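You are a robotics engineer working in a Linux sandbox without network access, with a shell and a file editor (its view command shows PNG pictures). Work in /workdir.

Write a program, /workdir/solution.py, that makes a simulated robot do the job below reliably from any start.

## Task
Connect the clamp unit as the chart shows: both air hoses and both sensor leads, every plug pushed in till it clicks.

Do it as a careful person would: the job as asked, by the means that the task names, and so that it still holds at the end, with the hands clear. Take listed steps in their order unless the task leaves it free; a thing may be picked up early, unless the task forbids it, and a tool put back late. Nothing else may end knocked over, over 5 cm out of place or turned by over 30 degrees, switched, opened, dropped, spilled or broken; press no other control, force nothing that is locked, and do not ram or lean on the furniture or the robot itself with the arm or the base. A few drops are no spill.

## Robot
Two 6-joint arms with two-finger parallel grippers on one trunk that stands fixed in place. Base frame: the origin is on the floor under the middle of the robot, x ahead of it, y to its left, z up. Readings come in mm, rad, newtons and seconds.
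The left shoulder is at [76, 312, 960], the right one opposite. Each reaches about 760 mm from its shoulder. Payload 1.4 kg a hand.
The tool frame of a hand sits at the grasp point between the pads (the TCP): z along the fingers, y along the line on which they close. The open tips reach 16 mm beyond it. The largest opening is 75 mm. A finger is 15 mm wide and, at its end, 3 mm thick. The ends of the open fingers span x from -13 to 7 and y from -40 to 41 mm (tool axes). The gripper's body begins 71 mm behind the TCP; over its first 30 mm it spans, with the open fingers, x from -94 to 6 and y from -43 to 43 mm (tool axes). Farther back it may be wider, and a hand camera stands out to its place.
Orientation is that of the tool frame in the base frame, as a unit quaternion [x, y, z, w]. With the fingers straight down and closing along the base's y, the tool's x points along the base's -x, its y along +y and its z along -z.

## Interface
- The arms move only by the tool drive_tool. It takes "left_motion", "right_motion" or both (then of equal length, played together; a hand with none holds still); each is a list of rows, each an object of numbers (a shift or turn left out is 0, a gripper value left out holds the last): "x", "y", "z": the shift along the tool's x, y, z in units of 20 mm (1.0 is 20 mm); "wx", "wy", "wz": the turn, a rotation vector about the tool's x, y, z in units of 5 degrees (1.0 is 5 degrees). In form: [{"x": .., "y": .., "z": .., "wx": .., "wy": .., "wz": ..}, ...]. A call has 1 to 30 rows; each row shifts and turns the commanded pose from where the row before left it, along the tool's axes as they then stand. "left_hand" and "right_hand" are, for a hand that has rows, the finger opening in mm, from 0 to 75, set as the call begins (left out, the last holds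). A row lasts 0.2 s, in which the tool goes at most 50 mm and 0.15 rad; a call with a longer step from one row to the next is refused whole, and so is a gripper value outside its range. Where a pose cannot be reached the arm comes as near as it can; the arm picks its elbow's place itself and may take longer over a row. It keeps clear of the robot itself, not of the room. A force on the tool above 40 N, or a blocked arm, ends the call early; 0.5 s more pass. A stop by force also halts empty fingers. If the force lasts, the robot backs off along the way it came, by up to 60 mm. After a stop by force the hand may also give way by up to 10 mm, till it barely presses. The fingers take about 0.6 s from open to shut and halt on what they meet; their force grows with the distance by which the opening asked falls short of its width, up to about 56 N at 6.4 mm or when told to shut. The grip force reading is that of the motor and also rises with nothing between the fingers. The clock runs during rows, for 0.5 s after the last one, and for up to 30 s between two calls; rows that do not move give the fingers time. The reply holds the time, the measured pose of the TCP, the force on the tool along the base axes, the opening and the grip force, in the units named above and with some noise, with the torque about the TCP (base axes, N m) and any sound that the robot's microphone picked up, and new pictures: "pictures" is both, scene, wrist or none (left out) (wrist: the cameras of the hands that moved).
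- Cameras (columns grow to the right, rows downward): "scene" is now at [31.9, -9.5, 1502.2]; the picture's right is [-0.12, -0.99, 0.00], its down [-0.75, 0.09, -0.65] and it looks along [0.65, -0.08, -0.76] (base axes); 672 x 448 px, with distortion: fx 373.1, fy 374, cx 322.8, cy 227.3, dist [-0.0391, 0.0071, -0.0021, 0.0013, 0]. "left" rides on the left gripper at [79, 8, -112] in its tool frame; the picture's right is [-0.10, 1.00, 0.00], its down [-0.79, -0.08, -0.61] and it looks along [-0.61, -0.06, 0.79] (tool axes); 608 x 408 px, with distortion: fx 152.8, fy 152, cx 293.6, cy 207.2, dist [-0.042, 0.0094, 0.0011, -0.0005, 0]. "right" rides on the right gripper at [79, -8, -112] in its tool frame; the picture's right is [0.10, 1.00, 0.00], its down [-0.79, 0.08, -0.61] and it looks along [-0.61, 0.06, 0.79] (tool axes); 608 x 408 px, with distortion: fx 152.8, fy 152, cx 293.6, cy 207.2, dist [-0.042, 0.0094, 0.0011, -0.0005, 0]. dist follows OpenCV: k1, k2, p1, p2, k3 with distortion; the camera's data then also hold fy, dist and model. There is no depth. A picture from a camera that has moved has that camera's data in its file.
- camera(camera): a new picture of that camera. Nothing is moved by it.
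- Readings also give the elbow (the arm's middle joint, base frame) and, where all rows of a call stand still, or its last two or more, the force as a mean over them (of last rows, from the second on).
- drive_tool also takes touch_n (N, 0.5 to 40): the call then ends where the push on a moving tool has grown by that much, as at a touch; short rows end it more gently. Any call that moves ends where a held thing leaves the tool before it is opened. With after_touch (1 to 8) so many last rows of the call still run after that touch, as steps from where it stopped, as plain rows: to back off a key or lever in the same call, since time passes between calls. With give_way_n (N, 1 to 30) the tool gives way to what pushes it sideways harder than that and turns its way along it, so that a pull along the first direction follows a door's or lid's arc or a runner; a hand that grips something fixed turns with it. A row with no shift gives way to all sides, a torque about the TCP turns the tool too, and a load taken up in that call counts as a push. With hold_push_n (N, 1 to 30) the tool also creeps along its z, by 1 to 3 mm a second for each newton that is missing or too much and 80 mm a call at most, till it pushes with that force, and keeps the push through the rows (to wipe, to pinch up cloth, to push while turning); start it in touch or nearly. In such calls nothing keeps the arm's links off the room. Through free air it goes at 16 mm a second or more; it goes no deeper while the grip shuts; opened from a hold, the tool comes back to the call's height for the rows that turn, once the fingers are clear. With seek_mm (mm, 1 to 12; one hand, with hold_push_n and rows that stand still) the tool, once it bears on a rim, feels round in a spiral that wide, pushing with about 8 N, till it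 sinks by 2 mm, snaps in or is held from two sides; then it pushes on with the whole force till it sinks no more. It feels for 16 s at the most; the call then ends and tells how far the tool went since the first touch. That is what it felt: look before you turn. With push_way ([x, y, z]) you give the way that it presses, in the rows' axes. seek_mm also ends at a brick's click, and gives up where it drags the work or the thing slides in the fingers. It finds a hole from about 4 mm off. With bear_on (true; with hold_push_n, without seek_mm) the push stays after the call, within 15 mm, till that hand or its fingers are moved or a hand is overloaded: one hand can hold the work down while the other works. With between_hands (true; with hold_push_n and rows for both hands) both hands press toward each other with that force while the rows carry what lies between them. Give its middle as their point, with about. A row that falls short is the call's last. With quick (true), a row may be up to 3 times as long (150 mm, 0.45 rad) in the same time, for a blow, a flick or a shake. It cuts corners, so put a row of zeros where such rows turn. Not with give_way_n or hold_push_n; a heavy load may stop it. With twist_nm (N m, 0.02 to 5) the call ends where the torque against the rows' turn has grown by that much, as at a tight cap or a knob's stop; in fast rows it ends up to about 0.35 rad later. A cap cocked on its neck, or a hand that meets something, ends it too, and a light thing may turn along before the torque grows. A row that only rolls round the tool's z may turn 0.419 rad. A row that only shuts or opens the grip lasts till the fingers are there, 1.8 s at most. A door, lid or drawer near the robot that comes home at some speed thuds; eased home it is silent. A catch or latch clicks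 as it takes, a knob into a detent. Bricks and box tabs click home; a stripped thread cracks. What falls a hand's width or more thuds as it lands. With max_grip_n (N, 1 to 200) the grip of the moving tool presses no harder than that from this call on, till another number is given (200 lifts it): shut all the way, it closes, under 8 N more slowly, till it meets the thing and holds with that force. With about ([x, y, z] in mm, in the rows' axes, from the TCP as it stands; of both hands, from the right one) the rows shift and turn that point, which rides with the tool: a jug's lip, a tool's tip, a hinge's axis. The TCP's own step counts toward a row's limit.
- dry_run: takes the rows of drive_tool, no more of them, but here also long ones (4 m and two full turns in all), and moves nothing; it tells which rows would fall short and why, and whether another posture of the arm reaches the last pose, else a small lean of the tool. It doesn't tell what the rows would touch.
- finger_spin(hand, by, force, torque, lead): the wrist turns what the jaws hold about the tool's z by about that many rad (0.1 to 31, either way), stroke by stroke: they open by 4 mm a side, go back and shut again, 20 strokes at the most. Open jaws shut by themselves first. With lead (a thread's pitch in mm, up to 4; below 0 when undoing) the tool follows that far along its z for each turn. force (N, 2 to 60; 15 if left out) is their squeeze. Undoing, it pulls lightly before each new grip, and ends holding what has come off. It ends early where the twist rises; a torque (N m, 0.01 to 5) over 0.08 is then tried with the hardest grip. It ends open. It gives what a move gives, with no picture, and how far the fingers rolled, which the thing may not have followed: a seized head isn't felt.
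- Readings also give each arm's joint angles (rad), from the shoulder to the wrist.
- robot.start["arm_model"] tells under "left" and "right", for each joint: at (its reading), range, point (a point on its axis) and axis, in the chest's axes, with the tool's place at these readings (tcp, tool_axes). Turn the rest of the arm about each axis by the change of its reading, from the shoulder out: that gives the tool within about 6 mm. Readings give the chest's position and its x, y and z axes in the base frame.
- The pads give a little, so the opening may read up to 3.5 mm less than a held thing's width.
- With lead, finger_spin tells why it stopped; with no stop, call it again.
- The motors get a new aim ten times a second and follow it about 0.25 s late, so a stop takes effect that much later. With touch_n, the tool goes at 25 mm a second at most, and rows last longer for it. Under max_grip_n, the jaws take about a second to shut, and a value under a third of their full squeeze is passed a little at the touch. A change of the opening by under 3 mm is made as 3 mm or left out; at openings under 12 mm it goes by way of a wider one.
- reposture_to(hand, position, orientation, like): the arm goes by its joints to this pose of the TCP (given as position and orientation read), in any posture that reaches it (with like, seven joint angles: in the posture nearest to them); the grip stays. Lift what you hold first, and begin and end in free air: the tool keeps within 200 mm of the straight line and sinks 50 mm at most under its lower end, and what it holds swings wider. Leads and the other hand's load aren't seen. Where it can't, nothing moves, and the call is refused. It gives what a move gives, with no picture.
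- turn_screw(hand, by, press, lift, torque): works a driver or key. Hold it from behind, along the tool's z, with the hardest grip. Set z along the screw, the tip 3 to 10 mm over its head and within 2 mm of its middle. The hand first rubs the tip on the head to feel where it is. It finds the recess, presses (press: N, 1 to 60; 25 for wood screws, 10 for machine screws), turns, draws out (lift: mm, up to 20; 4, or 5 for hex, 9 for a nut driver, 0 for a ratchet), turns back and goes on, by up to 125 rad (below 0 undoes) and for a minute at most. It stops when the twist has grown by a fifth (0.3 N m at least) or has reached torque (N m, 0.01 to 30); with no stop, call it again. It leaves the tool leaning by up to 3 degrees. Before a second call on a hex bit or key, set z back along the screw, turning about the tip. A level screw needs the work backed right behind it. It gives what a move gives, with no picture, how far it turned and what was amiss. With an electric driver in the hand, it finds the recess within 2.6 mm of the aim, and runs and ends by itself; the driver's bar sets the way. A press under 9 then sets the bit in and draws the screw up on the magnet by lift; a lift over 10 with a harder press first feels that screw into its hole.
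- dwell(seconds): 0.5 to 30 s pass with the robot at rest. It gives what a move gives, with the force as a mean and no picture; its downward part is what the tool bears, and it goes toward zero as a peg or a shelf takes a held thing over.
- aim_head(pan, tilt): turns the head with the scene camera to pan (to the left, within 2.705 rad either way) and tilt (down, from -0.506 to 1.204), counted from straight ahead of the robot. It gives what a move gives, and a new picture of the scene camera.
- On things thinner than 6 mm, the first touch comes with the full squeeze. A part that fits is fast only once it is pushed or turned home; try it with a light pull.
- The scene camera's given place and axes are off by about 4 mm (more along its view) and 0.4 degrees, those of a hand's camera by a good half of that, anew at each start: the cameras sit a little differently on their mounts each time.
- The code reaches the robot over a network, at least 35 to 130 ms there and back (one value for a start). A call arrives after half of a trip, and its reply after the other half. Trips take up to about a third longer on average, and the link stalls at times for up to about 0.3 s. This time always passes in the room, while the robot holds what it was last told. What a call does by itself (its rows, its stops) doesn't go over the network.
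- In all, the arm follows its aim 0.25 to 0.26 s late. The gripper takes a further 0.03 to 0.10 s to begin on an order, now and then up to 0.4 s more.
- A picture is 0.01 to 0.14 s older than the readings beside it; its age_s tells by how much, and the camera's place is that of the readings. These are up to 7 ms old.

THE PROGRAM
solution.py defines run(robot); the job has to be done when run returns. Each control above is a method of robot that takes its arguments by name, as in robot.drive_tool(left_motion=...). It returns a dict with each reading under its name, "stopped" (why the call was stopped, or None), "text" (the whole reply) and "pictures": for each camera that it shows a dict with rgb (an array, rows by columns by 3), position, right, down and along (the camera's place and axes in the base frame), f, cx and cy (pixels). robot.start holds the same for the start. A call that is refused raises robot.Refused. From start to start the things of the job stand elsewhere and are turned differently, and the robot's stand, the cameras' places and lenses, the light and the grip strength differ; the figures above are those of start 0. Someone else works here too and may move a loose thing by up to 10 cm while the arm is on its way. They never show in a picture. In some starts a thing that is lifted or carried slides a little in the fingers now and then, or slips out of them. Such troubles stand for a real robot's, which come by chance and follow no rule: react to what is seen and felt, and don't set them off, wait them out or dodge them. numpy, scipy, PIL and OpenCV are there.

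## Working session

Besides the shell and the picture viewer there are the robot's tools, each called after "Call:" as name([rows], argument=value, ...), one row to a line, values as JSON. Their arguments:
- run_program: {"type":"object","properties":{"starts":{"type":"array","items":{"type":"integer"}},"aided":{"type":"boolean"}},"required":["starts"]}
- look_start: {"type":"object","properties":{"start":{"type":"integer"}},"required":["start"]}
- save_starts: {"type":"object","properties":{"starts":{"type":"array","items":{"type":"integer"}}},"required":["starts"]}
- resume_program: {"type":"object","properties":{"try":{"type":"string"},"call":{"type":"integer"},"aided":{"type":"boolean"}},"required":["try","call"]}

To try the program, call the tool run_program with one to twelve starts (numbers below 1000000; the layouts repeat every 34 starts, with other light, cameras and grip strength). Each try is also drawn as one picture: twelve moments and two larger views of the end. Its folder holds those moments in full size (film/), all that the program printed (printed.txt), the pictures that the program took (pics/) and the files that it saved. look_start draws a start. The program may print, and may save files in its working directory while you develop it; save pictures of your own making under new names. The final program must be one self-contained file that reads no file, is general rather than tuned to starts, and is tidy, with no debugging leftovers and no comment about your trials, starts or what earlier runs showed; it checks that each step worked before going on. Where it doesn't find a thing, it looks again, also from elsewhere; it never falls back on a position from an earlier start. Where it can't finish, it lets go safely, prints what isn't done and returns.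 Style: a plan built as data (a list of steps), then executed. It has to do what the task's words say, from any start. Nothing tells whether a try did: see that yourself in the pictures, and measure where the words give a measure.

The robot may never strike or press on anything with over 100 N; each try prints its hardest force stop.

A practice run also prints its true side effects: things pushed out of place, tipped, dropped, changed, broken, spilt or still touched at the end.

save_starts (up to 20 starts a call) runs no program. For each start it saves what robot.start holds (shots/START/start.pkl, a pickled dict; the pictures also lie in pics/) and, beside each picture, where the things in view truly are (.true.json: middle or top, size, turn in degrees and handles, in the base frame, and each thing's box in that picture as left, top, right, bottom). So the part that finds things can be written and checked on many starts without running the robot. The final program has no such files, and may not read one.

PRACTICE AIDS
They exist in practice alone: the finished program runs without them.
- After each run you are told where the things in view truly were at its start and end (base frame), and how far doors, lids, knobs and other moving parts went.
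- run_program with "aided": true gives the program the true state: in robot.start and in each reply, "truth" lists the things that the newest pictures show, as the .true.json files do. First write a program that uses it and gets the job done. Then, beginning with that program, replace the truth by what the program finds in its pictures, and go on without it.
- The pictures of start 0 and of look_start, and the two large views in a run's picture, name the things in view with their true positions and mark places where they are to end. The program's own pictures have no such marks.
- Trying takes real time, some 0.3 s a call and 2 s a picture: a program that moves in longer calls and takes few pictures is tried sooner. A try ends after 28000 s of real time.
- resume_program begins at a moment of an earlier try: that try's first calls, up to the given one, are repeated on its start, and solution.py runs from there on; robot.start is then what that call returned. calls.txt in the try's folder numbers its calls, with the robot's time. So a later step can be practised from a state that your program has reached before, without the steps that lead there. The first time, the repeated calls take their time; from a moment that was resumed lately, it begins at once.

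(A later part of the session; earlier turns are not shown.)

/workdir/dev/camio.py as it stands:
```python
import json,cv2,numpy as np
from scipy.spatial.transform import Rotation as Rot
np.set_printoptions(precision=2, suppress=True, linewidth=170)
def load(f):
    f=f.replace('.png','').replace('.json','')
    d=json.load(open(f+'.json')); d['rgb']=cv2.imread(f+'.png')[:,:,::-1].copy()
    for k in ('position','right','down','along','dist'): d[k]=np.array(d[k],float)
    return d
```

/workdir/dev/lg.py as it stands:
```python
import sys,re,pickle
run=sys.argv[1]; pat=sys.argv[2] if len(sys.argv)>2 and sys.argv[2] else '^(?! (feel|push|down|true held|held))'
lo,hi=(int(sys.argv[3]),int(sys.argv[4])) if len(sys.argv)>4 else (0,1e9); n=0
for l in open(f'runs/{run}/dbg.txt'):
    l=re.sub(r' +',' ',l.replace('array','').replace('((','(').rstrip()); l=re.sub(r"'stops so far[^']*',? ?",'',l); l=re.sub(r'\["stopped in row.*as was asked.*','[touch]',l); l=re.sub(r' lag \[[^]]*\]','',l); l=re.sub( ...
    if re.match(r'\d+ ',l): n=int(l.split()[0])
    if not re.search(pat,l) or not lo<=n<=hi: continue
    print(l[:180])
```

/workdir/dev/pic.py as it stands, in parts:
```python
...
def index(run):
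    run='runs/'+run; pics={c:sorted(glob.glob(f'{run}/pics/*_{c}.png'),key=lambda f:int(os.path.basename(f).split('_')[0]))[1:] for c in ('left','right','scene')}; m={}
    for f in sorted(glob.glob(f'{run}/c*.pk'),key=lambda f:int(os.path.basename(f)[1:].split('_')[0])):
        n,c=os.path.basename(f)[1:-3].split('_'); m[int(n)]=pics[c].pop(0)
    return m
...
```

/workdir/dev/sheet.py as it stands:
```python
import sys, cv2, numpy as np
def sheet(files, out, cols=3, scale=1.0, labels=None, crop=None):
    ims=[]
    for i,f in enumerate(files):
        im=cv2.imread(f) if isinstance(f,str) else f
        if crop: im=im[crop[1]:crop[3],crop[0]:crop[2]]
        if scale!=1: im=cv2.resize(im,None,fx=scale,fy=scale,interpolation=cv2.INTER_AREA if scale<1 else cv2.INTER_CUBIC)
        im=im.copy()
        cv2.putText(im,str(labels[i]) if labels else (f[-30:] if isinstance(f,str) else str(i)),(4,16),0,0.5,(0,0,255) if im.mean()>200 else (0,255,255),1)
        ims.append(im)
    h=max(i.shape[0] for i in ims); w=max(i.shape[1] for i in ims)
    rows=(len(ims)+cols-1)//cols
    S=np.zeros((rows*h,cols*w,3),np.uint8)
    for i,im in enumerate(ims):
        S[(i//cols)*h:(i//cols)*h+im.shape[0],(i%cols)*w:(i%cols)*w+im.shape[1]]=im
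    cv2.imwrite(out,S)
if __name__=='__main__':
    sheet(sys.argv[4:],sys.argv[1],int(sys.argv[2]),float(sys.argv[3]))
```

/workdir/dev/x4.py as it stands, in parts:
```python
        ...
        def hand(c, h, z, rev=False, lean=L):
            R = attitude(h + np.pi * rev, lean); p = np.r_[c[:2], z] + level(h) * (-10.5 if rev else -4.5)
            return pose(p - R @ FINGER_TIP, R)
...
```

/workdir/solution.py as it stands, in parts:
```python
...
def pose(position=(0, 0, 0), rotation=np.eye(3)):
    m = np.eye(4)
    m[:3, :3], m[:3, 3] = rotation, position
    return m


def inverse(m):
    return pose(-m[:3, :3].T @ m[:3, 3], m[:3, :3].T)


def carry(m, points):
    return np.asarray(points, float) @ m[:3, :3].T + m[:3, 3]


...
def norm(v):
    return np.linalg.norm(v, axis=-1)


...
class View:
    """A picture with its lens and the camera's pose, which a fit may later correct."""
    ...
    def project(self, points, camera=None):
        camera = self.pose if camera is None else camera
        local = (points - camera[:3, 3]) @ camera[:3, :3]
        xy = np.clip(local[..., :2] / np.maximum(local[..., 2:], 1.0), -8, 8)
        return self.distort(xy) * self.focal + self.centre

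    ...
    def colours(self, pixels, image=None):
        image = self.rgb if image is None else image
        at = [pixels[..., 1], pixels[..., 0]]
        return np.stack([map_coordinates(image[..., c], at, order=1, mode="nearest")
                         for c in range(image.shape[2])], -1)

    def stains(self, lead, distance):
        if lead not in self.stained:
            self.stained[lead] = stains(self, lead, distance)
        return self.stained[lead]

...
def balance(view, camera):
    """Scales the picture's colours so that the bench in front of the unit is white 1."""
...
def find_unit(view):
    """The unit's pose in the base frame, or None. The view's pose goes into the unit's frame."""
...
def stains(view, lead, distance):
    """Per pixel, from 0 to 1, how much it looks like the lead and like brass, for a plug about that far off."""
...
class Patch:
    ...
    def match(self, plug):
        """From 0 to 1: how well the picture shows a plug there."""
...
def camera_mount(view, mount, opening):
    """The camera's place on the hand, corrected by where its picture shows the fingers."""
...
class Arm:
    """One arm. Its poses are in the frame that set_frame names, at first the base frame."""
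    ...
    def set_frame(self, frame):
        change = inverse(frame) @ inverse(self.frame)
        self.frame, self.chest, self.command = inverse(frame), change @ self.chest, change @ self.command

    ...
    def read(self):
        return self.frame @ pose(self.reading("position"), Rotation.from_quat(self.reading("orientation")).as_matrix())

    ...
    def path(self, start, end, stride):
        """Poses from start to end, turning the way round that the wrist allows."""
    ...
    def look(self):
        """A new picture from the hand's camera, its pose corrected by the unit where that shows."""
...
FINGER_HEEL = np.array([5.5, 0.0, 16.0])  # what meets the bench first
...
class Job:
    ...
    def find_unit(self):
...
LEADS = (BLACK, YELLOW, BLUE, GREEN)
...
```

```bash
cd /workdir && python3 dev/lg.py 026_start158 '^plan|TROUBLE|touch|between|shut|held|front|truth|found' 100 143 | cut -c1-200; cat dev/pic.py; ls runs/026_start158/pics | tr '\n' ' ' | cut -c1-900
```

```text
101 front 0.76 tip [-9.17 -0.6 4.76] at [-49.84 -10.39 62.95] F [-0.1, -1.1, -0.6] w 12.6 58.1
 true held [-14. -12. -2.] -105.0 84
122 front 0.73 tip [-8.97 -1.18 0.33] at [-49.64 -10.66 58.62] F [-2.0, -2.0, 0.6] w 12.6 57.9
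 true held [-14. -11. -2.] -106.0 83
142 front 0.74 tip [-9.94 0.32 7.51] at [-50.49 -9.61 65.97] F [-1.0, -0.8, 0.0] w 12.6 57.8
 true held [-14. -12. -2.] -106.0 83
143 front 0.75 tip [-10.55 -0.64 4.53] at [-50.88 -10.25 63.28] F [-2.3, -1.6, 0.7] w 12.6 57.9
 true held [-14. -12. -2.] -106.0 83
TROUBLE 163 the right arm: stopped in row 6 (right hand): the force on the tool passed its limit at 40 N (the readings are from after the stop); the commanded pose is now the measu
 found yellow lead [([-131.4, -279.9, 7.2, -0.2, -62.5]), 0.95), ([-44.6, -10.5, 7.2, -0.1, 8.1]), 0.94), ([-191., -137., 7.2, 0.1, -96.7]), 0.8)]
 truth [([-54., -21., 7.]), -82.0, 90), ([-144., -295., 7.]), 27.0, 90)]
plan yellow lead SWITCH right F [-44.6 -10.5 7.2 -0.1 8.1] 28.0 0.0 [30. 4. 0. 30.]
"""pic.py RUN cols scale n1 n2 ... : the pictures of these calls (or 'scene' for all head pictures), cropped."""
import glob,os,sys,cv2
sys.path.insert(0,'dev')
from sheet import sheet
def index(run):
    run='runs/'+run; pics={c:sorted(glob.glob(f'{run}/pics/*_{c}.png'),key=lambda f:int(os.path.basename(f).split('_')[0]))[1:] for c in ('left','right','scene')}; m={}
    for f in sorted(glob.glob(f'{run}/c*.pk'),key=lambda f:int(os.path.basename(f)[1:].split('_')[0])):
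        n,c=os.path.basename(f)[1:-3].split('_'); m[int(n)]=pics[c].pop(0)
    return m
def crop(f):
    im=cv2.imread(f)
    return im[110:330,90:590] if 'scene' in f else cv2.resize(cv2.rotate(im,cv2.ROTATE_180)[110:290,170:460],None,fx=1.22,fy=1.22,interpolation=cv2.INTER_CUBIC)
if __name__=='__main__':
    ims=[];lab=[]
    for a in sys.argv[3:]:
        if 'start' in a: m=index(a); run=a; continue
        for n in ([k for k in m if 'scene' in m[k]] if a=='scene' else [max(k for k in m if 'scene' in m[k] and k<=int(a[1:]))] if a[0]=='s' else [int(a)]):
            ims.append(crop(m[n])); lab.append(run[9:]+':'+str(n))
    sheet(ims,'tmp/a.png',int(sys.argv[1]),float(sys.argv[2]),lab)
000_left.json 000_left.png 000_right.json 000_right.png 000_scene.json 000_scene.png 003_scene.json 003_scene.png 004_left.json 004_left.png 006_left.json 006_left.png 009_right.json 009_right.png 010_right.json 010_right.png 013_scene.json 013_scene.png 014_scene.json 014_scene.png 015_scene.json 015_scene.png 016_left.json 016_left.png 022_left.json 022_left.png 023_left.json 023_left.png 024_left.json 024_left.png 028_left.json 028_left.png 055_scene.json 055_scene.png 056_left.json 056_left.png 062_left.json 062_left.png 063_left.json 063_left.png 064_left.json 064_left.png 068_left.json 068_left.png 092_scene.json 092_scene.png 093_right.json 093_right.png 097_right.json 097_right.png 098_right.json 098_right.png 099_right.json 099_right.png 103_right.json 103_right.png 125_right.json 125_right.png 148_right.json 148_right.png 170_right.json 170_right.png 172_right.json 172_right.pn
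```

```bash
cd /workdir && python3 dev/lg.py 026_start158 '^plan|TROUBLE|touch|between|shut|held|front|truth|found|hover' 80 101 | cut -c1-200; ls runs/026_start158/c09* runs/026_start158/c10* runs/026_start158/c16* runs/026_start158/c17*
```

```text
82 front 0.74 tip [-9.45 0.23 0.42] at [-50.34 -9.6 59.05] F [-0.4, -0.1, -0.2] w 12.6 57.6
 true held [-14. -12. -2.] -107.0 83
101 front 0.76 tip [-9.17 -0.6 4.76] at [-49.84 -10.39 62.95] F [-0.1, -1.1, -0.6] w 12.6 58.1
 true held [-14. -12. -2.] -105.0 84
runs/026_start158/c101_right.pk
runs/026_start158/c171_scene.pk
runs/026_start158/c172_right.pk
runs/026_start158/c175_right.pk
runs/026_start158/c176_right.pk
runs/026_start158/c177_right.pkls: cannot access 'runs/026_start158/c09*': No such file or directory
ls: cannot access 'runs/026_start158/c16*': No such file or directory
```

```bash
cd /workdir && python3 dev/lg.py 026_start158 '^plan|TROUBLE|touch|between|shut|held|front|truth|found|hover' 70 83 | cut -c1-200; ls runs/026_start158/c07* runs/026_start158/c08*; python3 dev/pic.py 3 1.3 026_start158 $(ls runs/026_start158/c07*right.pk runs/026_start158/c08*right.pk | sed 's/.*\/c0*\([0-9]*\)_.*/\1/' | tr '\n' ' ')
```

```text
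74 hover 0.57 at [-48.36 19.97 82.46] F [-0.3, -0.4, 1.0] w 34.9 0.1
 found yellow lead [([-46.9, 30.6, 7.5, -0.5, 75.5]), 0.97)]
77 touch 0.28 sunk -0.5 at [-50.26 22.72 16.76] F [-1.5, -1.4, 3.1] w 34.9 0.0 [touch]
 between [-48.2 30.8 7.1 0. 75.4] 0.95 miss [-0.2 -0.8 -0. -0.4 -0.3 -0.3]
78 shut at [-49.26 22.22 16.85] F [-1.1, -0.8, 0.4] w 12.6 58.3
 held [-1.97 -0. 12.52] [-0.82 -0. 0.58]
82 front 0.74 tip [-9.45 0.23 0.42] at [-50.34 -9.6 59.05] F [-0.4, -0.1, -0.2] w 12.6 57.6
 true held [-14. -12. -2.] -107.0 83
runs/026_start158/c073_scene.pk
runs/026_start158/c074_right.pk
runs/026_start158/c077_right.pk
runs/026_start158/c078_right.pk
runs/026_start158/c079_right.pk
runs/026_start158/c082_right.pk
```

View /workdir/tmp/a.png

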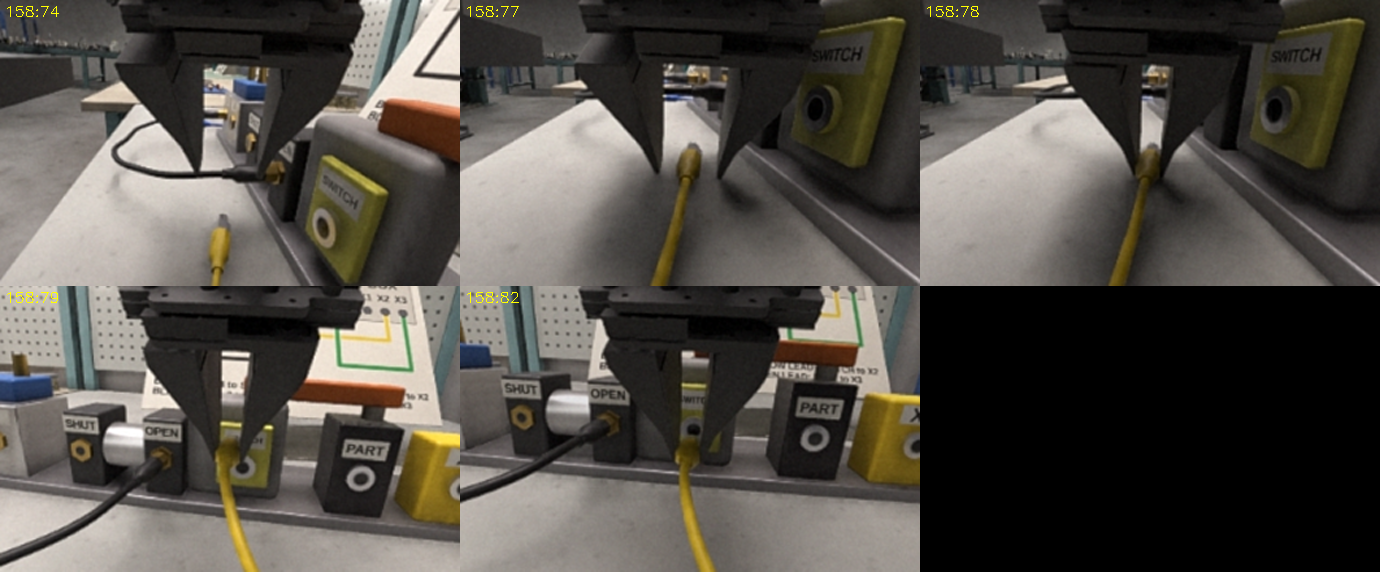

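```bash
cd /workdir && cat dev/replay.py; cat dev/sheet.py | head -30; cat dev/ins2.py | head -30
```

```text
"""Rebuilds the views of an earlier run."""
import pickle,sys,glob,os,time; sys.path.insert(0,'dev')
exec(''.join(open(f).read() for f in sorted(glob.glob('src/p[1-4]*'))))
from camio import load
def views(run):
    st=int(run.split('start')[1]); L=pickle.load(open(f'runs/{run}/log.pkl','rb'))
    class R: start=pickle.load(open(f'shots/{st}/start.pkl','rb'))
    arms={n:Arm(R,n) for n in ('left','right')}
    pics={c:[f for f in sorted(glob.glob(f'runs/{run}/pics/*_{c}.png'))][1:] for c in ('left','right','scene')}
    U=None; out={}; last=None
    for i,(n,k,rep) in enumerate(L):
        if 'left_position' in rep: last=rep
        for c in pics:
            if not os.path.exists(f'runs/{run}/c{i+1:03d}_{c}.pk'): continue
            f=pics[c].pop(0); p=load(f)
            if c=='scene':
                v=View(p)
                if U is None:
                    U=find_unit(v); cam=v.pose
                    for a in arms.values(): a.set_frame(U)
                else: v.pose=cam; balance(v,cam)
            else:
                a=arms[c]; a.reply=dict(last,pictures={c:p}); v=a.look(); v.width=a.reading('width')
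            v.f=f; v.n=i+1; v.U=U; v.truth=rep.get('truth'); out[os.path.basename(f)[:3]]=v
    return out
def overlay(v,lead,plugs,k=5,r=40,stain=False):
    c=v.project(plugs[0][:3,3]).astype(int); x0,y0=max(c[0]-r,0),max(c[1]-r,0)
    im=np.clip(v.rgb*170,0,255)[...,::-1].astype(np.uint8)
    if stain: s=v.stained[lead]; im=np.dstack([s[...,0]*255,v.hidden*60,s[...,1]*255]).astype(np.uint8)
    z=cv2.resize(im[y0:y0+2*r,x0:x0+2*r],None,fx=k,fy=k,interpolation=cv2.INTER_CUBIC)
    for p,col in zip(plugs,((0,0,255),(0,255,255))):
        for pts,_ in plug_pieces(lead):
            cv2.polylines(z,[cv2.convexHull(np.rint((v.project(carry(p,pts))-[x0,y0]+.5)*k-.5).astype(np.int32))],True,col,1)
    return z if 'scene' in v.f else cv2.rotate(z,cv2.ROTATE_180)
if __name__=='__main__':
    for r in sys.argv[1:]: pickle.dump({k:v.__dict__ for k,v in views(r).items()},open(f'tmp/views_{r}.pk','wb'))
def cached(r):
    out={}
    for k,d in pickle.load(open(f'tmp/views_{r}.pk','rb')).items(): out[k]=View.__new__(View); out[k].__dict__=d
    return out
def p5(p): return np.r_[p[:3,3],-np.arcsin(p[2,0])/DEG,heading_of(p[:,0])/DEG]
import sys, cv2, numpy as np
def sheet(files, out, cols=3, scale=1.0, labels=None, crop=None):
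    ims=[]
    for i,f in enumerate(files):
        im=cv2.imread(f) if isinstance(f,str) else f
        if crop: im=im[crop[1]:crop[3],crop[0]:crop[2]]
        if scale!=1: im=cv2.resize(im,None,fx=scale,fy=scale,interpolation=cv2.INTER_AREA if scale<1 else cv2.INTER_CUBIC)
        im=im.copy()
        cv2.putText(im,str(labels[i]) if labels else (f[-30:] if isinstance(f,str) else str(i)),(4,16),0,0.5,(0,0,255) if im.mean()>200 else (0,255,255),1)
        ims.append(im)
    h=max(i.shape[0] for i in ims); w=max(i.shape[1] for i in ims)
    rows=(len(ims)+cols-1)//cols
    S=np.zeros((rows*h,cols*w,3),np.uint8)
    for i,im in enumerate(ims):
        S[(i//cols)*h:(i//cols)*h+im.shape[0],(i%cols)*w:(i%cols)*w+im.shape[1]]=im
    cv2.imwrite(out,S)
if __name__=='__main__':
    sheet(sys.argv[4:],sys.argv[1],int(sys.argv[2]),float(sys.argv[3]))
import sys,glob,re,numpy as np
G=[]
for pre in sys.argv[1:]:
  for f in sorted(glob.glob(f'runs/{pre}*/dbg.txt')):
    cur=[]
    for l in open(f):
        if l.strip().startswith('push'):
            v=[float(x) for x in re.findall(r'-?\d+\.?\d*',l.split("['")[0])][:7]; cur.append(v)
        elif l.strip().startswith('eased') or 'TROUBLE' in l:
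            if cur: G.append((f[5:17],'True' in l,np.array(cur)))
            cur=[]
ok=[g for g in G if g[1]]
print(len(G),len(ok))
for F in (12,15,18,21,23,25,27):
    r=np.array([x for g in ok for x in g[2][:-1] if x[0]==F])
    if len(r): print(F,len(r),'depth',np.percentile(r[:,1],[0,2,10,50]).round(1),'lat',np.percentile(np.hypot(r[:,2],r[:,3]),[50,90,98,100]).round(1),'z',np.percentile(r[:,3],[0,2,50,98,100]).round(1))
print('click force',np.unique([g[2][-1,0] for g in ok],return_counts=True))
for g in G:
    if not g[1]: print(g[0],' | '.join('%d: %.1f %.1f %.1f'%tuple(x[:4]) for x in g[2][2:]))
```

```bash
cd /workdir && cat > dev/replay2.py <<'EOF'
"""Rebuilds the views of an earlier run: yields (call number, arm name or 'scene', view, arm)."""
import pickle,sys,glob,os,time,re; sys.path.insert(0,'dev')
exec(open('solution.py').read())
def say(*a): pass
from camio import load
def views(run):
    st=int(run.split('start')[1]); L=pickle.load(open(f'runs/{run}/log.pkl','rb'))
    class R: start=pickle.load(open(f'shots/{st%34}/start.pkl','rb'))
    arms={n:Arm(R,n) for n in ('left','right')}; fresh=set(arms)
    pics={c:sorted(glob.glob(f'runs/{run}/pics/*_{c}.png'),key=lambda f:int(os.path.basename(f).split('_')[0])) for c in ('left','right','scene')}
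    first={c:pics[c].pop(0) for c in pics}
    U=None; last=None
    for i,(n,k,rep) in enumerate(L):
        if 'left_position' in rep: last=rep
        for c in pics:
            if not os.path.exists(f'runs/{run}/c{i+1:03d}_{c}.pk'): continue
            f=pics[c].pop(0); p=load(f)
            if c=='scene':
                v=View(p); a=None
                if U is None:
                    U=find_unit(v); cam=v.pose
                    for b in arms.values(): b.set_frame(U)
                else: v.pose=cam; balance(v,cam)
            else:
                a=arms[c]; a.reply=dict(last,pictures={c:p})
                if c in fresh:
                    fresh.remove(c); a.mount=camera_mount(View(load(first[c])),inverse(a.read)@a.frame@View(p).given,75.0)
                v=a.look()
            v.f=f; v.U=U; v.truth=rep.get('truth')
            yield i+1,c,v,a
def nums(s): return np.array(re.findall(r'-?\d+\.?\d*(?:e-?\d+)?',s),float)
EOF
cat > dev/t_foot.py <<'EOF'
exec(open('dev/replay2.py').read())
for run in sorted(glob.glob('runs/02[156]_*'))[int(sys.argv[1])::2]:
    run=run[5:]; T=open(f'runs/{run}/dbg.txt').read().split('\n'); ev={}
    for i,l in enumerate(T):
        m=re.match(r'(\d+) hover',l)
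        if not m: continue
        t=next((x for x in T[i+1:i+8] if ' touch ' in x),None)
        if t is None: continue
        at=nums(re.search(r'at \[(.*?)\]',t)[1]); b=T[T.index(t)+1]
        ev[int(m[1])]=(int(t.split()[0]),float(t.split()[2]),float(t.split()[4]))
    hov=None
    for n,c,v,a in views(run):
        if n in ev: hov=(v,ev[n])
        elif hov and n==hov[1][0]:
            h=hov[0]; hand=v.hand.copy(); hand[2,3]-=carry(hand,FINGER_HEEL)[2]
            d=[]
            for lead in LEADS:
                im=h.stains(lead,norm(hand[:3,3]-h.pose[:3,3]))
                pts=carry(hand,[(x,s*y,16) for x in (-4,0,4,8) for y in (16,18.5,21) for s in (-1,1)]); pts[:,2]=2.5
                d.append(h.colours(h.project(pts),im)[:,0].max())
            print(run,n,hov[1][1],hov[1][2],np.round(d,2),flush=True)
EOF
export OMP_NUM_THREADS=1 OPENBLAS_NUM_THREADS=1; (timeout 560 python3 dev/t_foot.py 0 > tmp/r0.txt 2>&1 &) ; timeout 560 python3 dev/t_foot.py 1 > tmp/r1.txt 2>&1; sleep 10; cat tmp/r0.txt tmp/r1.txt | python3 -c "
import sys,re,numpy as np
R=[]
for l in sys.stdin:
    try:
        v=[float(x) for x in l.replace('[',' ').replace(']',' ').split()[1:]]; assert len(v)==7; R.append(v)
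        if v[2]<-2.7 and v[1]>0.5 or max(v[3:])>0.3 or v[2]<-4.5: print(l,end='')
    except Exception: print(l,end='')
R=np.array(R); a=R[:,1]>0.5; c=R[:,3:].max(1)<0.3
print(len(R),'clean anchored',np.percentile(R[a&c,2],[0,2,10,50,90,98,100]),'clean unanch',np.percentile(R[~a&c,2],[0,2,10,50,90,98,100]))"
```

```text
021_start114 316 0.57 -12.1 [0.   1.   0.01 0.  ]
021_start114 337 0.64 -10.1 [0.05 0.   0.05 0.07]
021_start117 16 0.64 -1.2 [0.   0.93 0.   0.  ]
025_start43 246 0.82 -2.9 [0.   0.01 0.04 0.02]
025_start58 85 0.59 -3.4 [0.   0.03 0.   0.  ]
025_start64 132 0.45 -14.8 [0.06 0.06 0.03 0.01]
025_start64 151 0.46 -6.9 [0.25 0.59 0.01 0.  ]
025_start64 169 0.52 -13.2 [0.13 0.07 0.   0.  ]
025_start64 191 0.41 -6.0 [0.14 0.89 0.03 0.  ]
025_start64 210 0.51 -12.9 [0.08 0.04 0.02 0.  ]
025_start64 223 0.41 -13.5 [0.09 0.12 0.   0.  ]
025_start64 240 0.43 -13.1 [0.05 0.12 0.01 0.  ]
026_start152 130 0.63 -4.4 [0.   0.11 0.   0.01]
026_start156 283 0.93 -2.8 [0.   0.   0.06 0.  ]
026_start159 113 0.49 -23.0 [0.1  0.03 0.   0.  ]
021_start116 85 0.56 -3.0 [0.   0.04 0.   0.02]
021_start132 131 0.36 -4.1 [0.13 0.   0.07 1.  ]
025_start53 258 0.53 -2.8 [0.   0.   0.04 0.02]
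026_start151 18 0.61 -5.8 [0.   1.   0.01 0.02]
026_start160 90 0.63 -3.0 [0. 0. 0. 0.]
375 clean anchored [-13.2  -3.   -1.9  -0.4   0.7   1.7   2.9] clean unanch [-23.    -13.444  -3.13   -0.25    0.93    1.8     2.7  ]
```

```bash
cd /workdir && grep -h TROUBLE runs/02[0156]_*/dbg.txt | cut -d' ' -f3- | cut -c1-70 | sed 's/row [0-9]*/row N/' | sort | uniq -c | sort -rn; grep -c 'not where it was' runs/0[12]*/dbg.txt | grep -v ':0'; python3 - <<'EOF'
import glob,re,collections
C=collections.Counter()
for f in sorted(glob.glob('/workdir/runs/02[0156]_*/dbg.txt')):
    k=0
    for l in open(f):
        s=l.strip()
        if s.startswith('held'): k=0
        if s.startswith('eased'):
            k+=1; C[k,'True' in s]+=1
print(sorted(C.items()))
EOF
```

```text
     14 the plug of the green lead is not between the fingers
      9 the fingers did not get round the plug
      4 the plug of the blue hose is not between the fingers
      4 no loose plug of the green lead is in view
      3 the right arm: stopped in row N (right hand): the force on the tool pa
      3 the right arm: stopped in row N (right hand): the arm was blocked; the
      3 the plug of the yellow lead is not where it was
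      2 the plug is not in the fingers
      2 no hand can take a plug of the yellow lead
      1 the right arm: out of reach
      1 the plug of the yellow lead is not between the fingers
      1 the plug of the black hose is not between the fingers
      1 the plug does not come before socket OPEN
      1 the plug did not click into socket 2
runs/018_start50/dbg.txt:3
runs/025_start64/dbg.txt:3
[((1, False), 27), ((1, True), 352), ((2, False), 4), ((2, True), 22), ((3, False), 4), ((4, False), 1), ((4, True), 2)]
```

```bash
cd /workdir && cat > dev/t_second.py <<'EOF'
import glob,re,numpy as np
Y={'OPEN':60,'2':275,'SWITCH':-10,'X2':-230}
def nums(s): return np.array(re.findall(r'-?\d+\.?\d*(?:e-?\d+)?',s),float)
R=[];seen=set()
for f in sorted(glob.glob('runs/02[0156]_*/dbg.txt'),reverse=True):
    T=open(f).read().split('\n'); st=int(f.split('start')[1].split('/')[0])
    for name in ('black','yellow'):
        I=[i for i,l in enumerate(T) if l.startswith('plan '+name)]
        if len(I)<2: continue
        so=T[I[0]].split()[3]; so2=T[I[1]].split()[3]
        if so==so2 or so not in Y: continue
        p=nums(re.search(r'\[(.*?)\]',T[I[0]])[1]); q2=nums(re.search(r'\[(.*?)\]',T[I[1]])[1])
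        fl=[l for l in T[I[0]-3:I[0]] if 'found' in l]
        if not fl: continue
        F=[nums(x) for x in re.findall(r'array\(\[(.*?)\]',fl[-1])][:2]
        if len(F)<2: continue
        q=max(F,key=lambda x:abs(x[1]-p[1]))
        if (st%34,name,so) in seen: continue
        seen.add((st%34,name,so))
        side=np.sign(p[4]); d=Y[so]+side*80-p[1]
        R.append((name,so,d*side,st,'p',p[[0,1,4]].round(),'q',q[[0,1,4]].round(),'pred y %.0f'%(q[1]+d),'->',q2[[0,1,4]].round()))
for r in sorted(R,key=lambda r:r[:3]): print(r[0][0],r[1],'%.0f'%r[2],*r[3:])
EOF
python3 dev/t_second.py
```

```text
b 2 -132 154 p [-78. 488.  95.] q [-40. 120. -83.] pred y -13 -> [-84.  10. -56.]
b 2 -89 127 p [ -9. 444.  86.] q [-35.  77. -94.] pred y -12 -> [-102.    9.  -61.]
b OPEN -40 102 p [-136.  -60. -102.] q [-57. 299.  77.] pred y 340 -> [-92. 331.  61.]
b OPEN -26 78 p [-53. -46. -80.] q [-108.  317.   97.] pred y 343 -> [-135.  334.   73.]
b OPEN -21 101 p [-118.  -41.  -98.] q [-62. 323.  81.] pred y 344 -> [-97. 330.  64.]
b OPEN -15 64 p [-122.  -35.  -88.] q [-130.  332.   91.] pred y 347 -> [-145.  332.   77.]
b OPEN -3 116 p [-71. -23. -83.] q [-109.  344.   97.] pred y 346 -> [-117.  336.   71.]
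b OPEN 11 160 p [-47.  -9. -88.] q [-54. 358.  90.] pred y 348 -> [-95. 328.  61.]
b OPEN 15 167 p [-44.  -5. -86.] q [-64. 363.  93.] pred y 348 -> [-96. 332.  62.]
b OPEN 17 152 p [-70.  -3. -78.] q [-148.  356.  102.] pred y 340 -> [-163.  332.   82.]
b OPEN 26 158 p [-141.    6.  -90.] q [-134.  374.   88.] pred y 348 -> [-148.  334.   78.]
b OPEN 41 35 p [-142.   21.  -90.] q [-134.  387.   88.] pred y 346 -> [-145.  331.   75.]
b OPEN 45 156 p [-90.  25. -84.] q [-120.  389.   94.] pred y 344 -> [-128.  330.   72.]
b OPEN 56 60 p [-94.  36. -93.] q [-72. 403.  87.] pred y 347 -> [-103.  332.   64.]
b OPEN 57 147 p [-48.  37. -85.] q [-82. 405.  94.] pred y 348 -> [-94. 334.  64.]
b OPEN 61 131 p [-78.  41. -90.] q [-83. 408.  91.] pred y 347 -> [-105.  332.   65.]
b OPEN 61 72 p [-54.  41. -88.] q [-62. 407.  92.] pred y 346 -> [-95. 328.  62.]
b OPEN 68 66 p [-112.   48. -110.] q [ 46. 381.  60.] pred y 312 -> [-59. 324.  52.]
b OPEN 80 53 p [-48.  60. -91.] q [-35. 426.  87.] pred y 346 -> [-87. 328.  60.]
b OPEN 85 95 p [-54.  65. -79.] q [-115.  427.   98.] pred y 342 -> [-125.  331.   70.]
b OPEN 86 51 p [-143.   66.  -98.] q [-90. 430.  82.] pred y 344 -> [-110.  334.   67.]
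b OPEN 92 109 p [-133.   72.  -90.] q [-128.  437.   89.] pred y 345 -> [-126.  334.   72.]
b OPEN 92 96 p [-54.  72. -82.] q [-89. 438.  95.] pred y 346 -> [-108.  332.   66.]
b OPEN 94 148 p [-78.  74. -78.] q [-145.  436.  100.] pred y 341 -> [-133.  334.   74.]
b OPEN 107 73 p [-136.   87.  -95.] q [-102.  452.   84.] pred y 346 -> [-105.  334.   66.]
b OPEN 113 76 p [-89.  93. -83.] q [-126.  460.   95.] pred y 346 -> [-124.  333.   70.]
b OPEN 114 159 p [-50.  94. -74.] q [-142.  449.  104.] pred y 335 -> [-126.  333.   71.]
b OPEN 134 149 p [-46. 114. -87.] q [-66. 479.  92.] pred y 345 -> [-78. 329.  58.]
y SWITCH -14 36 p [-136.   84.   98.] q [ -82. -283.  -81.] pred y -297 -> [ -94. -290.  -63.]
y SWITCH 23 147 p [-130.   47.   88.] q [-144. -323.  -92.] pred y -300 -> [-141. -283.  -73.]
y SWITCH 25 58 p [-153.   45.   91.] q [-142. -325.  -89.] pred y -300 -> [-139. -293.  -81.]
y SWITCH 26 151 p [-123.   44.   84.] q [-135. -326.  -92.] pred y -300 -> [-131. -289.  -75.]
y SWITCH 37 152 p [-130.   33.   86.] q [-150. -338.  -94.] pred y -301 -> [-141. -287.  -74.]
y SWITCH 58 35 p [-48.  12.  80.] q [-102. -354.  -98.] pred y -296 -> [ -98. -287.  -64.]
y SWITCH 64 156 p [-45.   6.  73.] q [-142. -349. -105.] pred y -286 -> [-124. -284.  -69.]
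y SWITCH 81 131 p [-131.  -11.   87.] q [-147. -384.  -93.] pred y -303 -> [-127. -284.  -72.]
y SWITCH 92 167 p [-145.  -22.   98.] q [ -82. -387.  -80.] pred y -295 -> [ -91. -287.  -62.]
y SWITCH 94 154 p [-135.  -24.   90.] q [-123. -393.  -88.] pred y -299 -> [-116. -284.  -68.]
y SWITCH 102 127 p [-148.  -32.   99.] q [ -84. -397.  -81.] pred y -295 -> [ -92. -286.  -66.]
y SWITCH 108 78 p [-130.  -38.   91.] q [-108. -409.  -87.] pred y -301 -> [-103. -286.  -66.]
y SWITCH 110 73 p [-141.  -40.   87.] q [-148. -411.  -92.] pred y -301 -> [-131. -283.  -69.]
y SWITCH 111 109 p [-82. -41.  80.] q [-140. -409.  -98.] pred y -298 -> [-120. -288.  -72.]
y SWITCH 122 66 p [-97. -52.  88.] q [-101. -421.  -90.] pred y -299 -> [ -92. -293.  -67.]
y SWITCH 124 74 p [-106.  -54.   88.] q [-107. -424.  -90.] pred y -301 -> [ -95. -287.  -64.]
y SWITCH 128 60 p [-146.  -58.   96.] q [ -91. -424.  -82.] pred y -296 -> [ -95. -293.  -65.]
y SWITCH 128 76 p [-134.  -58.   88.] q [-134. -429.  -90.] pred y -301 -> [-120. -284.  -67.]
y SWITCH 129 51 p [-123.  -59.   91.] q [-115. -430.  -90.] pred y -302 -> [-104. -289.  -69.]
y SWITCH 133 166 p [-67. -63.  89.] q [   7. -427.  -70.] pred y -294 -> [ -28. -286.  -52.]
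y SWITCH 135 53 p [-61. -65.  85.] q [ -81. -436.  -93.] pred y -301 -> [ -76. -286.  -59.]
y SWITCH 139 71 p [-71. -69.  89.] q [ -72. -442.  -96.] pred y -303 -> [ -70. -285.  -60.]
y SWITCH 146 102 p [-91. -76.  83.] q [-124. -444.  -95.] pred y -298 -> [-102. -290.  -68.]
y SWITCH 147 96 p [-48. -77.  77.] q [-120. -442. -100.] pred y -295 -> [ -95. -290.  -63.]
y SWITCH 152 123 p [-116.  -82.   84.] q [-136. -454.  -93.] pred y -302 -> [-114. -290.  -68.]
y SWITCH 154 72 p [-82. -84.  86.] q [-106. -454.  -95.] pred y -300 -> [ -92. -286.  -63.]
y SWITCH 156 95 p [-68. -86.  85.] q [ -84. -454.  -93.] pred y -298 -> [ -86. -281.  -60.]
y SWITCH 168 148 p [-62. -98.  82.] q [ -98. -467.  -96.] pred y -299 -> [ -84. -288.  -62.]
y SWITCH 171 149 p [ -83. -101.   86.] q [ -99. -474.  -93.] pred y -303 -> [ -86. -287.  -65.]
y SWITCH 176 101 p [ -58. -106.   85.] q [ -85. -475.  -94.] pred y -299 -> [ -74. -291.  -63.]
y X2 -136 159 p [ -86. -446.  -97.] q [-42. -76.  83.] pred y 59 -> [-41.  56.  60.]
```

```bash
cd /workdir && n=$(grep TROUBLE runs/026_start159/dbg.txt | tail -1 | cut -d' ' -f2); python3 dev/lg.py 026_start159 '^plan|TROUBLE|truth|touch|between|shut|held|eased|down|hover|seat' $((n-22)) $((n+14)) | cut -c1-200; echo; n=$(grep -m1 TROUBLE runs/026_start151/dbg.txt | cut -d' ' -f2); python3 dev/lg.py 026_start151 '^plan|TROUBLE|touch|between|shut|held|eased|front' 10 $((n+1)) | cut -c1-160
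```

```text
plan yellow lead SWITCH right F [-42.5 54.2 7.5 0.1 61.8] 35.0 -9.0 [11.38 23.44]
298 hover 0.54 at [-58.31 44.49 77.69] F [0.8, 0.3, 0.8] w 35.1 0.0
 down -11.0 [1. 0.1 1.7]
 down -1.4 [-2.21 -1.59 3.8]
302 touch 0.38 sunk -0.3 at [-46.09 55.47 16.42] F [-2.2, -1.6, 3.8] w 35.1 0.4 [touch]
 between [-37.6 51.5 7.2 0. 57.] 0.94 miss [2.3 -10.8 0.1 -1.7 0.6 -5.4]
 down -1.4 [-0.3 0.4 0.6]
 down -0.5 [1. 0.7 0.6]
307 touch 0.34 sunk -4.7 at [-44.39 44.47 20.78] F [1.0, 0.7, 0.6] w 35.1 0.1 [touch]
 between [-39.7 37.8 7. 0.4 62.2] 0.89 miss [-0.8 -14. -0.1 -1.3 0.9 4.2]
 down -8.7 [1.2 0.2 -0.4]
 down -4.6 [-0.9 -0.1 0.2]
 down -0.4 [-1.2 -0.7 5.3]
313 touch 0.35 sunk 0.7 at [-45.82 26.11 15.52] F [-1.2, -0.7, 5.3] w 35.1 0.1 [touch]
 between [-14.7 75.6 7.3 -0.1 63.8] 0.91 miss [25.8 42. 0.2 -1.2 0.1 2.3]
TROUBLE 315 the right arm: stopped in row 5 (right hand): the force on the tool passed its limit at 58 N (the readings are from after the stop); the commanded pose is now the measu
 truth [([-41., 62., 7.]), -28.0, 91), ([-5., -225., 49.]), 94.0, 92)]
plan yellow lead SWITCH right F [-52. 53.1 7.2 0.1 60.9] 28.0 -27.0 [11.14 22.22]
318 hover 0.64 at [-69.37 46.18 84.97] F [-0.4, -0.1, 1.3] w 35.1 0.1
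 down -13.3 [-1.1 -1.3 7.]
321 touch 0.57 sunk 0.1 at [-57.91 52.57 16.04] F [-1.1, -1.3, 7.0] w 35.1 0.1 [touch]
 between [-50.7 56.2 7. 0.7 59.] 0.86 miss [0.4 -0.2 -0.2 -0.1 0.2 -1.8]
322 shut at [-56.71 52.67 16.64] F [-1.0, -0.4, 1.4] w 12.7 54.3
 held [-2.2 -0. 12.17] [-0.88 0. 0.48]
 true held [7. 5. -0.] -89.0 90
 eased [16.81 -0.52 2.3] [0.02 -0.05 -9.11] True
seat OPEN 0.0
seat 2 0.8
seat X2 1.0
seat 4 1.0
seat SHUT 1.0
seat PART 1.0
seat X3 1.0
seat SWITCH 1.0

plan black hose OPEN left F [-151.3 -32.8 7.4 -1.9 -93.8] 28.0 0.0 [30. 4. 0. 30.]
18 touch 0.61 sunk -5.8 at [-149.09 -27.76 22.51] F [-1.3, 1.0, 4.6] w 34.9 0.0 [touch]
 between [-151. -34.7 7.4 -0.2 -94.9] 0.94 miss [-1.2 0. -5.6 0.2 0.4 -1.4]
19 shut at [-148.9 -29.35 22.61] F [-0.3, 0.6, 0.5] w 12.6 53.0
 held [0.51 -0. 16.88] [-0.88 -0. 0.47]
23 front 0.77 tip [-12.37 1.53 1.43] at [-51.55 60.66 66.26] F [-1.6, 0.7, -0.3] w 12.6 53.1
 true held [-1. -8. 1.] 91.0 91
 eased [14.52 -0.44 0.88] [1.67 -1.03 -7.42] True
plan black hose 2 left F [-145.9 334.6 7.2 -0.2 77.2] 28.0 0.0 [0.]
48 touch 0.62 sunk -2.6 at [-147.77 331.25 19.1] F [0.5, -2.1, 4.3] w 34.6 0.1 [touch]
 between [-146.8 332.4 7.3 -0.9 77.5] 0.95 miss [-0.8 -5.7 0.1 -0.5 -0.3 0.7]
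52 touch 0.61 sunk -2.6 at [-152.04 325.21 19.11] F [-0.8, -2.1, 4.9] w 34.6 0.1 [touch]
 between [-146.9 332.2 7.2 -0.6 77.6] 0.95 miss [3.7 -0.3 0.1 -0.8 -1.3 0.3]
53 shut at [-151.43 325.4 19.71] F [-0.2, -0.3, 0.3] w 13.7 53.2
 held [-2.32 -0. 11.91] [-0.88 0. 0.47]
57 front 0.70 tip [-11.7 -0.31 -0.08] at [-50.52 274.71 59.11] F [-2.3, 1.4, 0.8] w 13.3 52.8
 true held [6. -9. -1.] -90.0 90
 eased [2.83 1.58 0.81] [0.44 -0.5 -7.59] False
80 front 0.69 tip [-12.41 -1.47 2.39] at [-51.27 273.63 61.76] F [-2.0, -0.4, -0.1] w 13.3 52.7
 true held [6. -9. -0.] -87.0 93
 eased [3.21 0.58 0.98] [2.99 -0.24 -7.13] False
105 front 0.71 tip [-12.6 -1.47 -2.39] at [-51.32 274.55 57.03] F [-0.9, 0.6, -0.1] w 13.3 52.9
 true held [7. -8. -0.] -88.0 92
 eased [-2.69 0.31 -3.21] [-0.5 -0.23 -1.16] False
124 front 0.68 tip [-12.04 -1.01 4.73] at [-50.93 274.54 64.11] F [-0.6, -0.3, -0.5] w 13.3 52.9
 true held [6. -8. 1.] -82.0 96
 eased [-2.23 0.56 1.02] [1.24 -0.23 -2.84] False
TROUBLE 148 the plug did not click into socket 2
plan black hose 2 left F [-159.4 332.5 7.2 -0.4 81.4] 28.0 0.0 [0.]
```

```bash
cd /workdir && python3 - <<'EOF'
import glob,re,numpy as np
def nums(s): return [float(x) for x in re.findall(r'-?\d+\.?\d*',s)]
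for f in sorted(glob.glob('runs/02[0156]_*/dbg.txt')):
    goes=[];cur=[];tru=[];base=[]
    def flush():
        if goes and (len(goes)>1 or not goes[0][0]):
            print(f[5:17],sock,'held',held,'true',tru[0] if tru else None, 'base',np.median(base,0) if base else None)
            for ok,c in goes: print('    ',ok,' '.join('%d:%.1f'%(x[0],x[1]) for x in c if x[0] in (6,12,18,23,27,31) or x is c[-1]),'yz',c[-1][2:4] if c else None)
    for l in open(f):
        s=l.strip()
        if s.startswith('plan'): flush(); goes=[];cur=[];tru=[]; sock=s.split()[3]
        if s.startswith('held'): held=np.round(nums(s)[:3],1)
        if s.startswith('true held'): tru.append(nums(s)); base.append(nums(s)[:3])
        if s.startswith('push'): cur.append(nums(s.split("['")[0])[:4])
        if s.startswith('eased') or (s.startswith('TROUBLE') and cur): goes.append(('True' in s,cur)); cur=[]
    flush()
EOF
```

```text
020_start101 SWITCH held [-2.6  0.  13. ] true [-2.0, -6.0, -1.0, -88.0, 91.0] base [ 0.5 -5.5 -1. ]
     False 6:3.7 12:4.7 yz [-8.44, -3.41]
     True 6:4.6 12:10.5 18:15.7 yz [-2.55, 2.67]
020_start68/ 2 held [-1.4  0.  11.3] true [-1.0, -5.0, -0.0, -90.0, 90.0] base [-1.  -5.  -0.5]
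     False 6:-0.8 12:1.8 yz [0.19, 1.43]
     True 6:2.7 12:7.2 18:8.0 21:11.4 yz [0.58, 0.46]
020_start68/ X2 held [-2.9  0.  12.4] true [-0.0, -5.0, 0.0, -91.0, 91.0] base [-1. -5.  0.]
     False 6:3.4 12:9.3 18:10.4 yz [-0.94, 1.13]
020_start72/ 2 held [-1.1 -0.  11.2] true [11.0, -5.0, 0.0, -90.0, 90.0] base [11. -5.  0.]
     False 6:0.7 12:0.8 yz [1.51, 0.31]
     True 6:3.6 12:8.8 18:13.2 yz [1.36, 1.93]
020_start74/ X2 held [-2.1  0.  11.9] true [5.0, -7.0, -0.0, -89.0, 90.0] base [ 6. -8.  0.]
     False 6:0.1 12:0.4 yz [2.02, 0.52]
     True 6:3.0 12:8.3 18:13.0 yz [2.13, 2.27]
020_start76/ OPEN held [-1.6 -0.  11.4] true [-2.0, 4.0, -1.0, 91.0, 90.0] base [-2.  4. -1.]
     False 6:-2.1 12:-1.3 yz [2.99, -0.74]
     True 6:0.3 12:6.4 18:12.5 yz [4.32, 3.63]
020_start95/ SWITCH held [-2.4 -0.  12.2] true [-1.0, -8.0, -1.0, -89.0, 91.0] base [ 2. -8. -1.]
     False 6:0.6 12:2.0 yz [-0.7, 1.16]
     True 6:4.6 12:8.7 18:14.4 yz [-0.81, 3.09]
021_start114 X2 held [-1.4  0.  11.6] true [6.0, -7.0, -1.0, -91.0, 90.0] base [ 6.  -6.5 -1. ]
     False 6:-0.2 12:0.7 yz [0.58, 0.81]
     True 6:3.0 12:8.2 18:13.0 yz [1.43, 3.0]
021_start116 SWITCH held [-1.   0.  14.8] true [-9.0, -12.0, 2.0, -88.0, 91.0] base [ -1. -12.   0.]
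     False 6:4.3 12:5.0 18:5.6 23:5.9 25:6.9 yz [0.01, 4.92]
021_start116 4 held [-1.6 -0.  11.8] true [-2.0, -13.0, -2.0, 89.0, 92.0] base [ -3. -12.  -1.]
     False 6:-1.6 12:-0.7 yz [0.68, 0.5]
     True 6:1.0 12:6.8 18:7.6 21:11.3 yz [0.48, 2.81]
021_start117 4 held [-0.9  0.  11.4] true [12.0, -1.0, -1.0, 89.0, 90.0] base [12.  -1.  -0.5]
     False 6:1.8 12:1.9 yz [1.51, -3.0]
     True 6:4.0 12:9.8 18:10.4 21:14.3 yz [1.27, 2.91]
021_start118 OPEN held [-1.5  0.  11.3] true [3.0, -5.0, -1.0, 91.0, 90.0] base [ 3. -5. -1.]
     False 6:-2.5 12:-1.9 yz [4.16, -2.99]
     True 6:-1.2 12:5.7 18:11.5 yz [3.02, 3.77]
021_start118 X2 held [-2. -0. 12.] true [-3.0, -5.0, -0.0, 93.0, 91.0] base [ 2. -5. -1.]
     False 6:1.7 12:2.1 15:2.3 yz [2.11, -0.28]
     True 6:4.8 12:10.0 18:14.6 yz [2.31, 1.17]
021_start127 X2 held [-2.6  0.  12.4] true [5.0, -0.0, -0.0, -91.0, 90.0] base [4. 0. 0.]
     False 6:-1.7 12:-0.6 yz [-0.99, 1.59]
     True 6:1.6 12:5.8 18:11.1 yz [-1.53, 3.33]
021_start130 OPEN held [-1.5 -0.  11.2] true [12.0, 1.0, -1.0, 91.0, 90.0] base [12.  1. -1.]
     False 6:-2.8 12:-1.9 yz [4.26, -4.27]
     True 6:-1.0 12:5.2 18:6.7 21:11.6 yz [3.09, 4.48]
021_start132 2 held [-1.2 -0.  11.2] true [2.0, -0.0, -1.0, -90.0, 90.0] base [ 2.  0. -1.]
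     False 6:-0.2 12:0.3 yz [1.77, 0.48]
     True 6:2.7 12:6.4 18:7.9 21:11.2 yz [-0.13, -0.89]
025_start54/ 2 held [-2.6  0.  12.3] true [2.0, 3.0, 0.0, -92.0, 88.0] base [2. 3. 0.]
     False 6:-1.5 12:-0.9 yz [3.48, 0.36]
     True 6:0.3 12:6.1 18:11.9 yz [3.99, 2.82]
025_start56/ SWITCH held [-2.  -0.  12.5] true [-3.0, -6.0, -2.0, -102.0, 85.0] base [-2. -6. -1.]
     False 6:1.6 12:2.0 yz [-1.2, -2.14]
     False 6:2.6 12:6.4 18:9.2 23:10.7 27:12.3 yz [-2.97, 6.84]
025_start56/ SHUT held [-1.1  0.  11.5] true [-1.0, -6.0, -2.0, 90.0, 90.0] base [-1. -6. -1.]
     False 6:1.6 12:1.7 yz [1.81, -3.83]
     True 6:2.2 12:8.7 18:14.5 yz [1.77, 3.35]
025_start56/ X3 held [-2.3  0.  12.1] true [-2.0, -6.0, 1.0, 90.0, 90.0] base [-1. -6.  0.]
     False 6:1.4 12:2.1 yz [1.06, -4.56]
     True 6:4.9 12:9.6 18:14.0 yz [3.39, 0.02]
025_start64/ PART held [-2.4  0.  12.3] true [0.0, 7.0, -1.0, 90.0, 90.0] base [0. 7. 0.]
     False 6:-0.7 12:0.0 yz [-2.08, -1.59]
     True 6:1.0 12:7.6 18:12.8 yz [-1.52, 3.34]
025_start66/ 2 held [-1.7 -0.  11.4] true [2.0, 0.0, -0.0, -90.0, 90.0] base [2. 0. 0.]
     False 6:0.0 12:-0.3 yz [-1.91, -2.83]
     True 6:2.3 12:8.9 18:13.2 yz [-0.14, 2.05]
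026_start151 2 held [-2.3 -0.  11.9] true [6.0, -9.0, -1.0, -90.0, 90.0] base [ 6. -8.  0.]
     False 6:-3.2 12:2.1 yz [1.79, 0.09]
     False 6:-2.3 12:3.2 15:3.4 yz [1.61, 0.54]
     False 6:-3.6 12:-0.3 yz [0.44, -2.48]
     False 6:-4.2 12:0.7 yz [0.15, -0.94]
026_start152 OPEN held [-2.3  0.  11.7] true [11.0, 4.0, -1.0, 90.0, 90.0] base [11.  5. -1.]
     False 6:-3.9 12:2.1 yz [2.74, 1.19]
     False 6:-2.7 12:2.5 18:4.4 yz [3.44, 1.69]
     False 6:-5.8 12:-4.5 yz [3.01, -4.2]
     True 6:-3.6 12:3.0 18:5.3 21:9.2 yz [4.1, 3.19]
026_start156 2 held [-1.3 -0.  11.6] true [7.0, -5.0, -1.0, -92.0, 89.0] base [ 4.5 -4.  -1. ]
     False 6:-2.6 12:-1.8 yz [1.69, 0.83]
     True 6:1.3 12:6.2 18:7.5 21:10.8 yz [3.65, 2.41]
026_start156 4 held [-1.6 -0.  11.9] true [6.0, -4.0, -2.0, 90.0, 90.0] base [ 6. -4. -1.]
     False 6:-1.9 12:-2.1 yz [2.67, -1.96]
     True 6:-0.8 12:6.3 18:11.6 yz [3.73, 4.44]
026_start158 SWITCH held [-2.  -0.  12.5] true [-14.0, -12.0, -2.0, -107.0, 83.0] base [-14. -12.  -2.]
     False 6:1.8 12:1.5 yz [-1.32, -2.12]
     False 6:1.7 12:1.4 yz [-1.52, -0.29]
     False 6:1.4 12:1.7 yz [-1.48, -3.96]
     False 6:4.3 12:6.4 18:7.6 23:7.4 27:7.9 29:10.0 yz [-3.41, 7.82]
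026_start158 X2 held [-2.1 -0.  11.9] true [-14.0, -12.0, -0.0, 91.0, 90.0] base [-14. -12.  -1.]
     False 6:0.7 12:1.3 yz [1.36, -0.47]
     True 6:4.8 12:9.7 18:13.5 yz [1.38, 1.84]
026_start160 SWITCH held [-1.8  0.  15.1] true [-4.0, -2.0, 2.0, -88.0, 91.0] base [ 1. -2.  0.]
     False 6:5.1 12:5.4 18:5.8 23:6.6 yz [-4.13, 0.52]
026_start166 X2 held [-1.5 -0.  12.1] true [-0.0, -0.0, 0.0, -101.0, 94.0] base [-1.  0.  0.]
     False 6:-0.9 12:2.6 15:3.3 yz [-1.31, 0.03]
     False 6:-3.8 12:-3.6 yz [-1.81, 0.97]
     False 6:-4.0 12:-3.2 yz [-1.74, -3.19]
     True 6:-0.7 12:5.1 18:10.4 yz [-0.64, 4.46]
```

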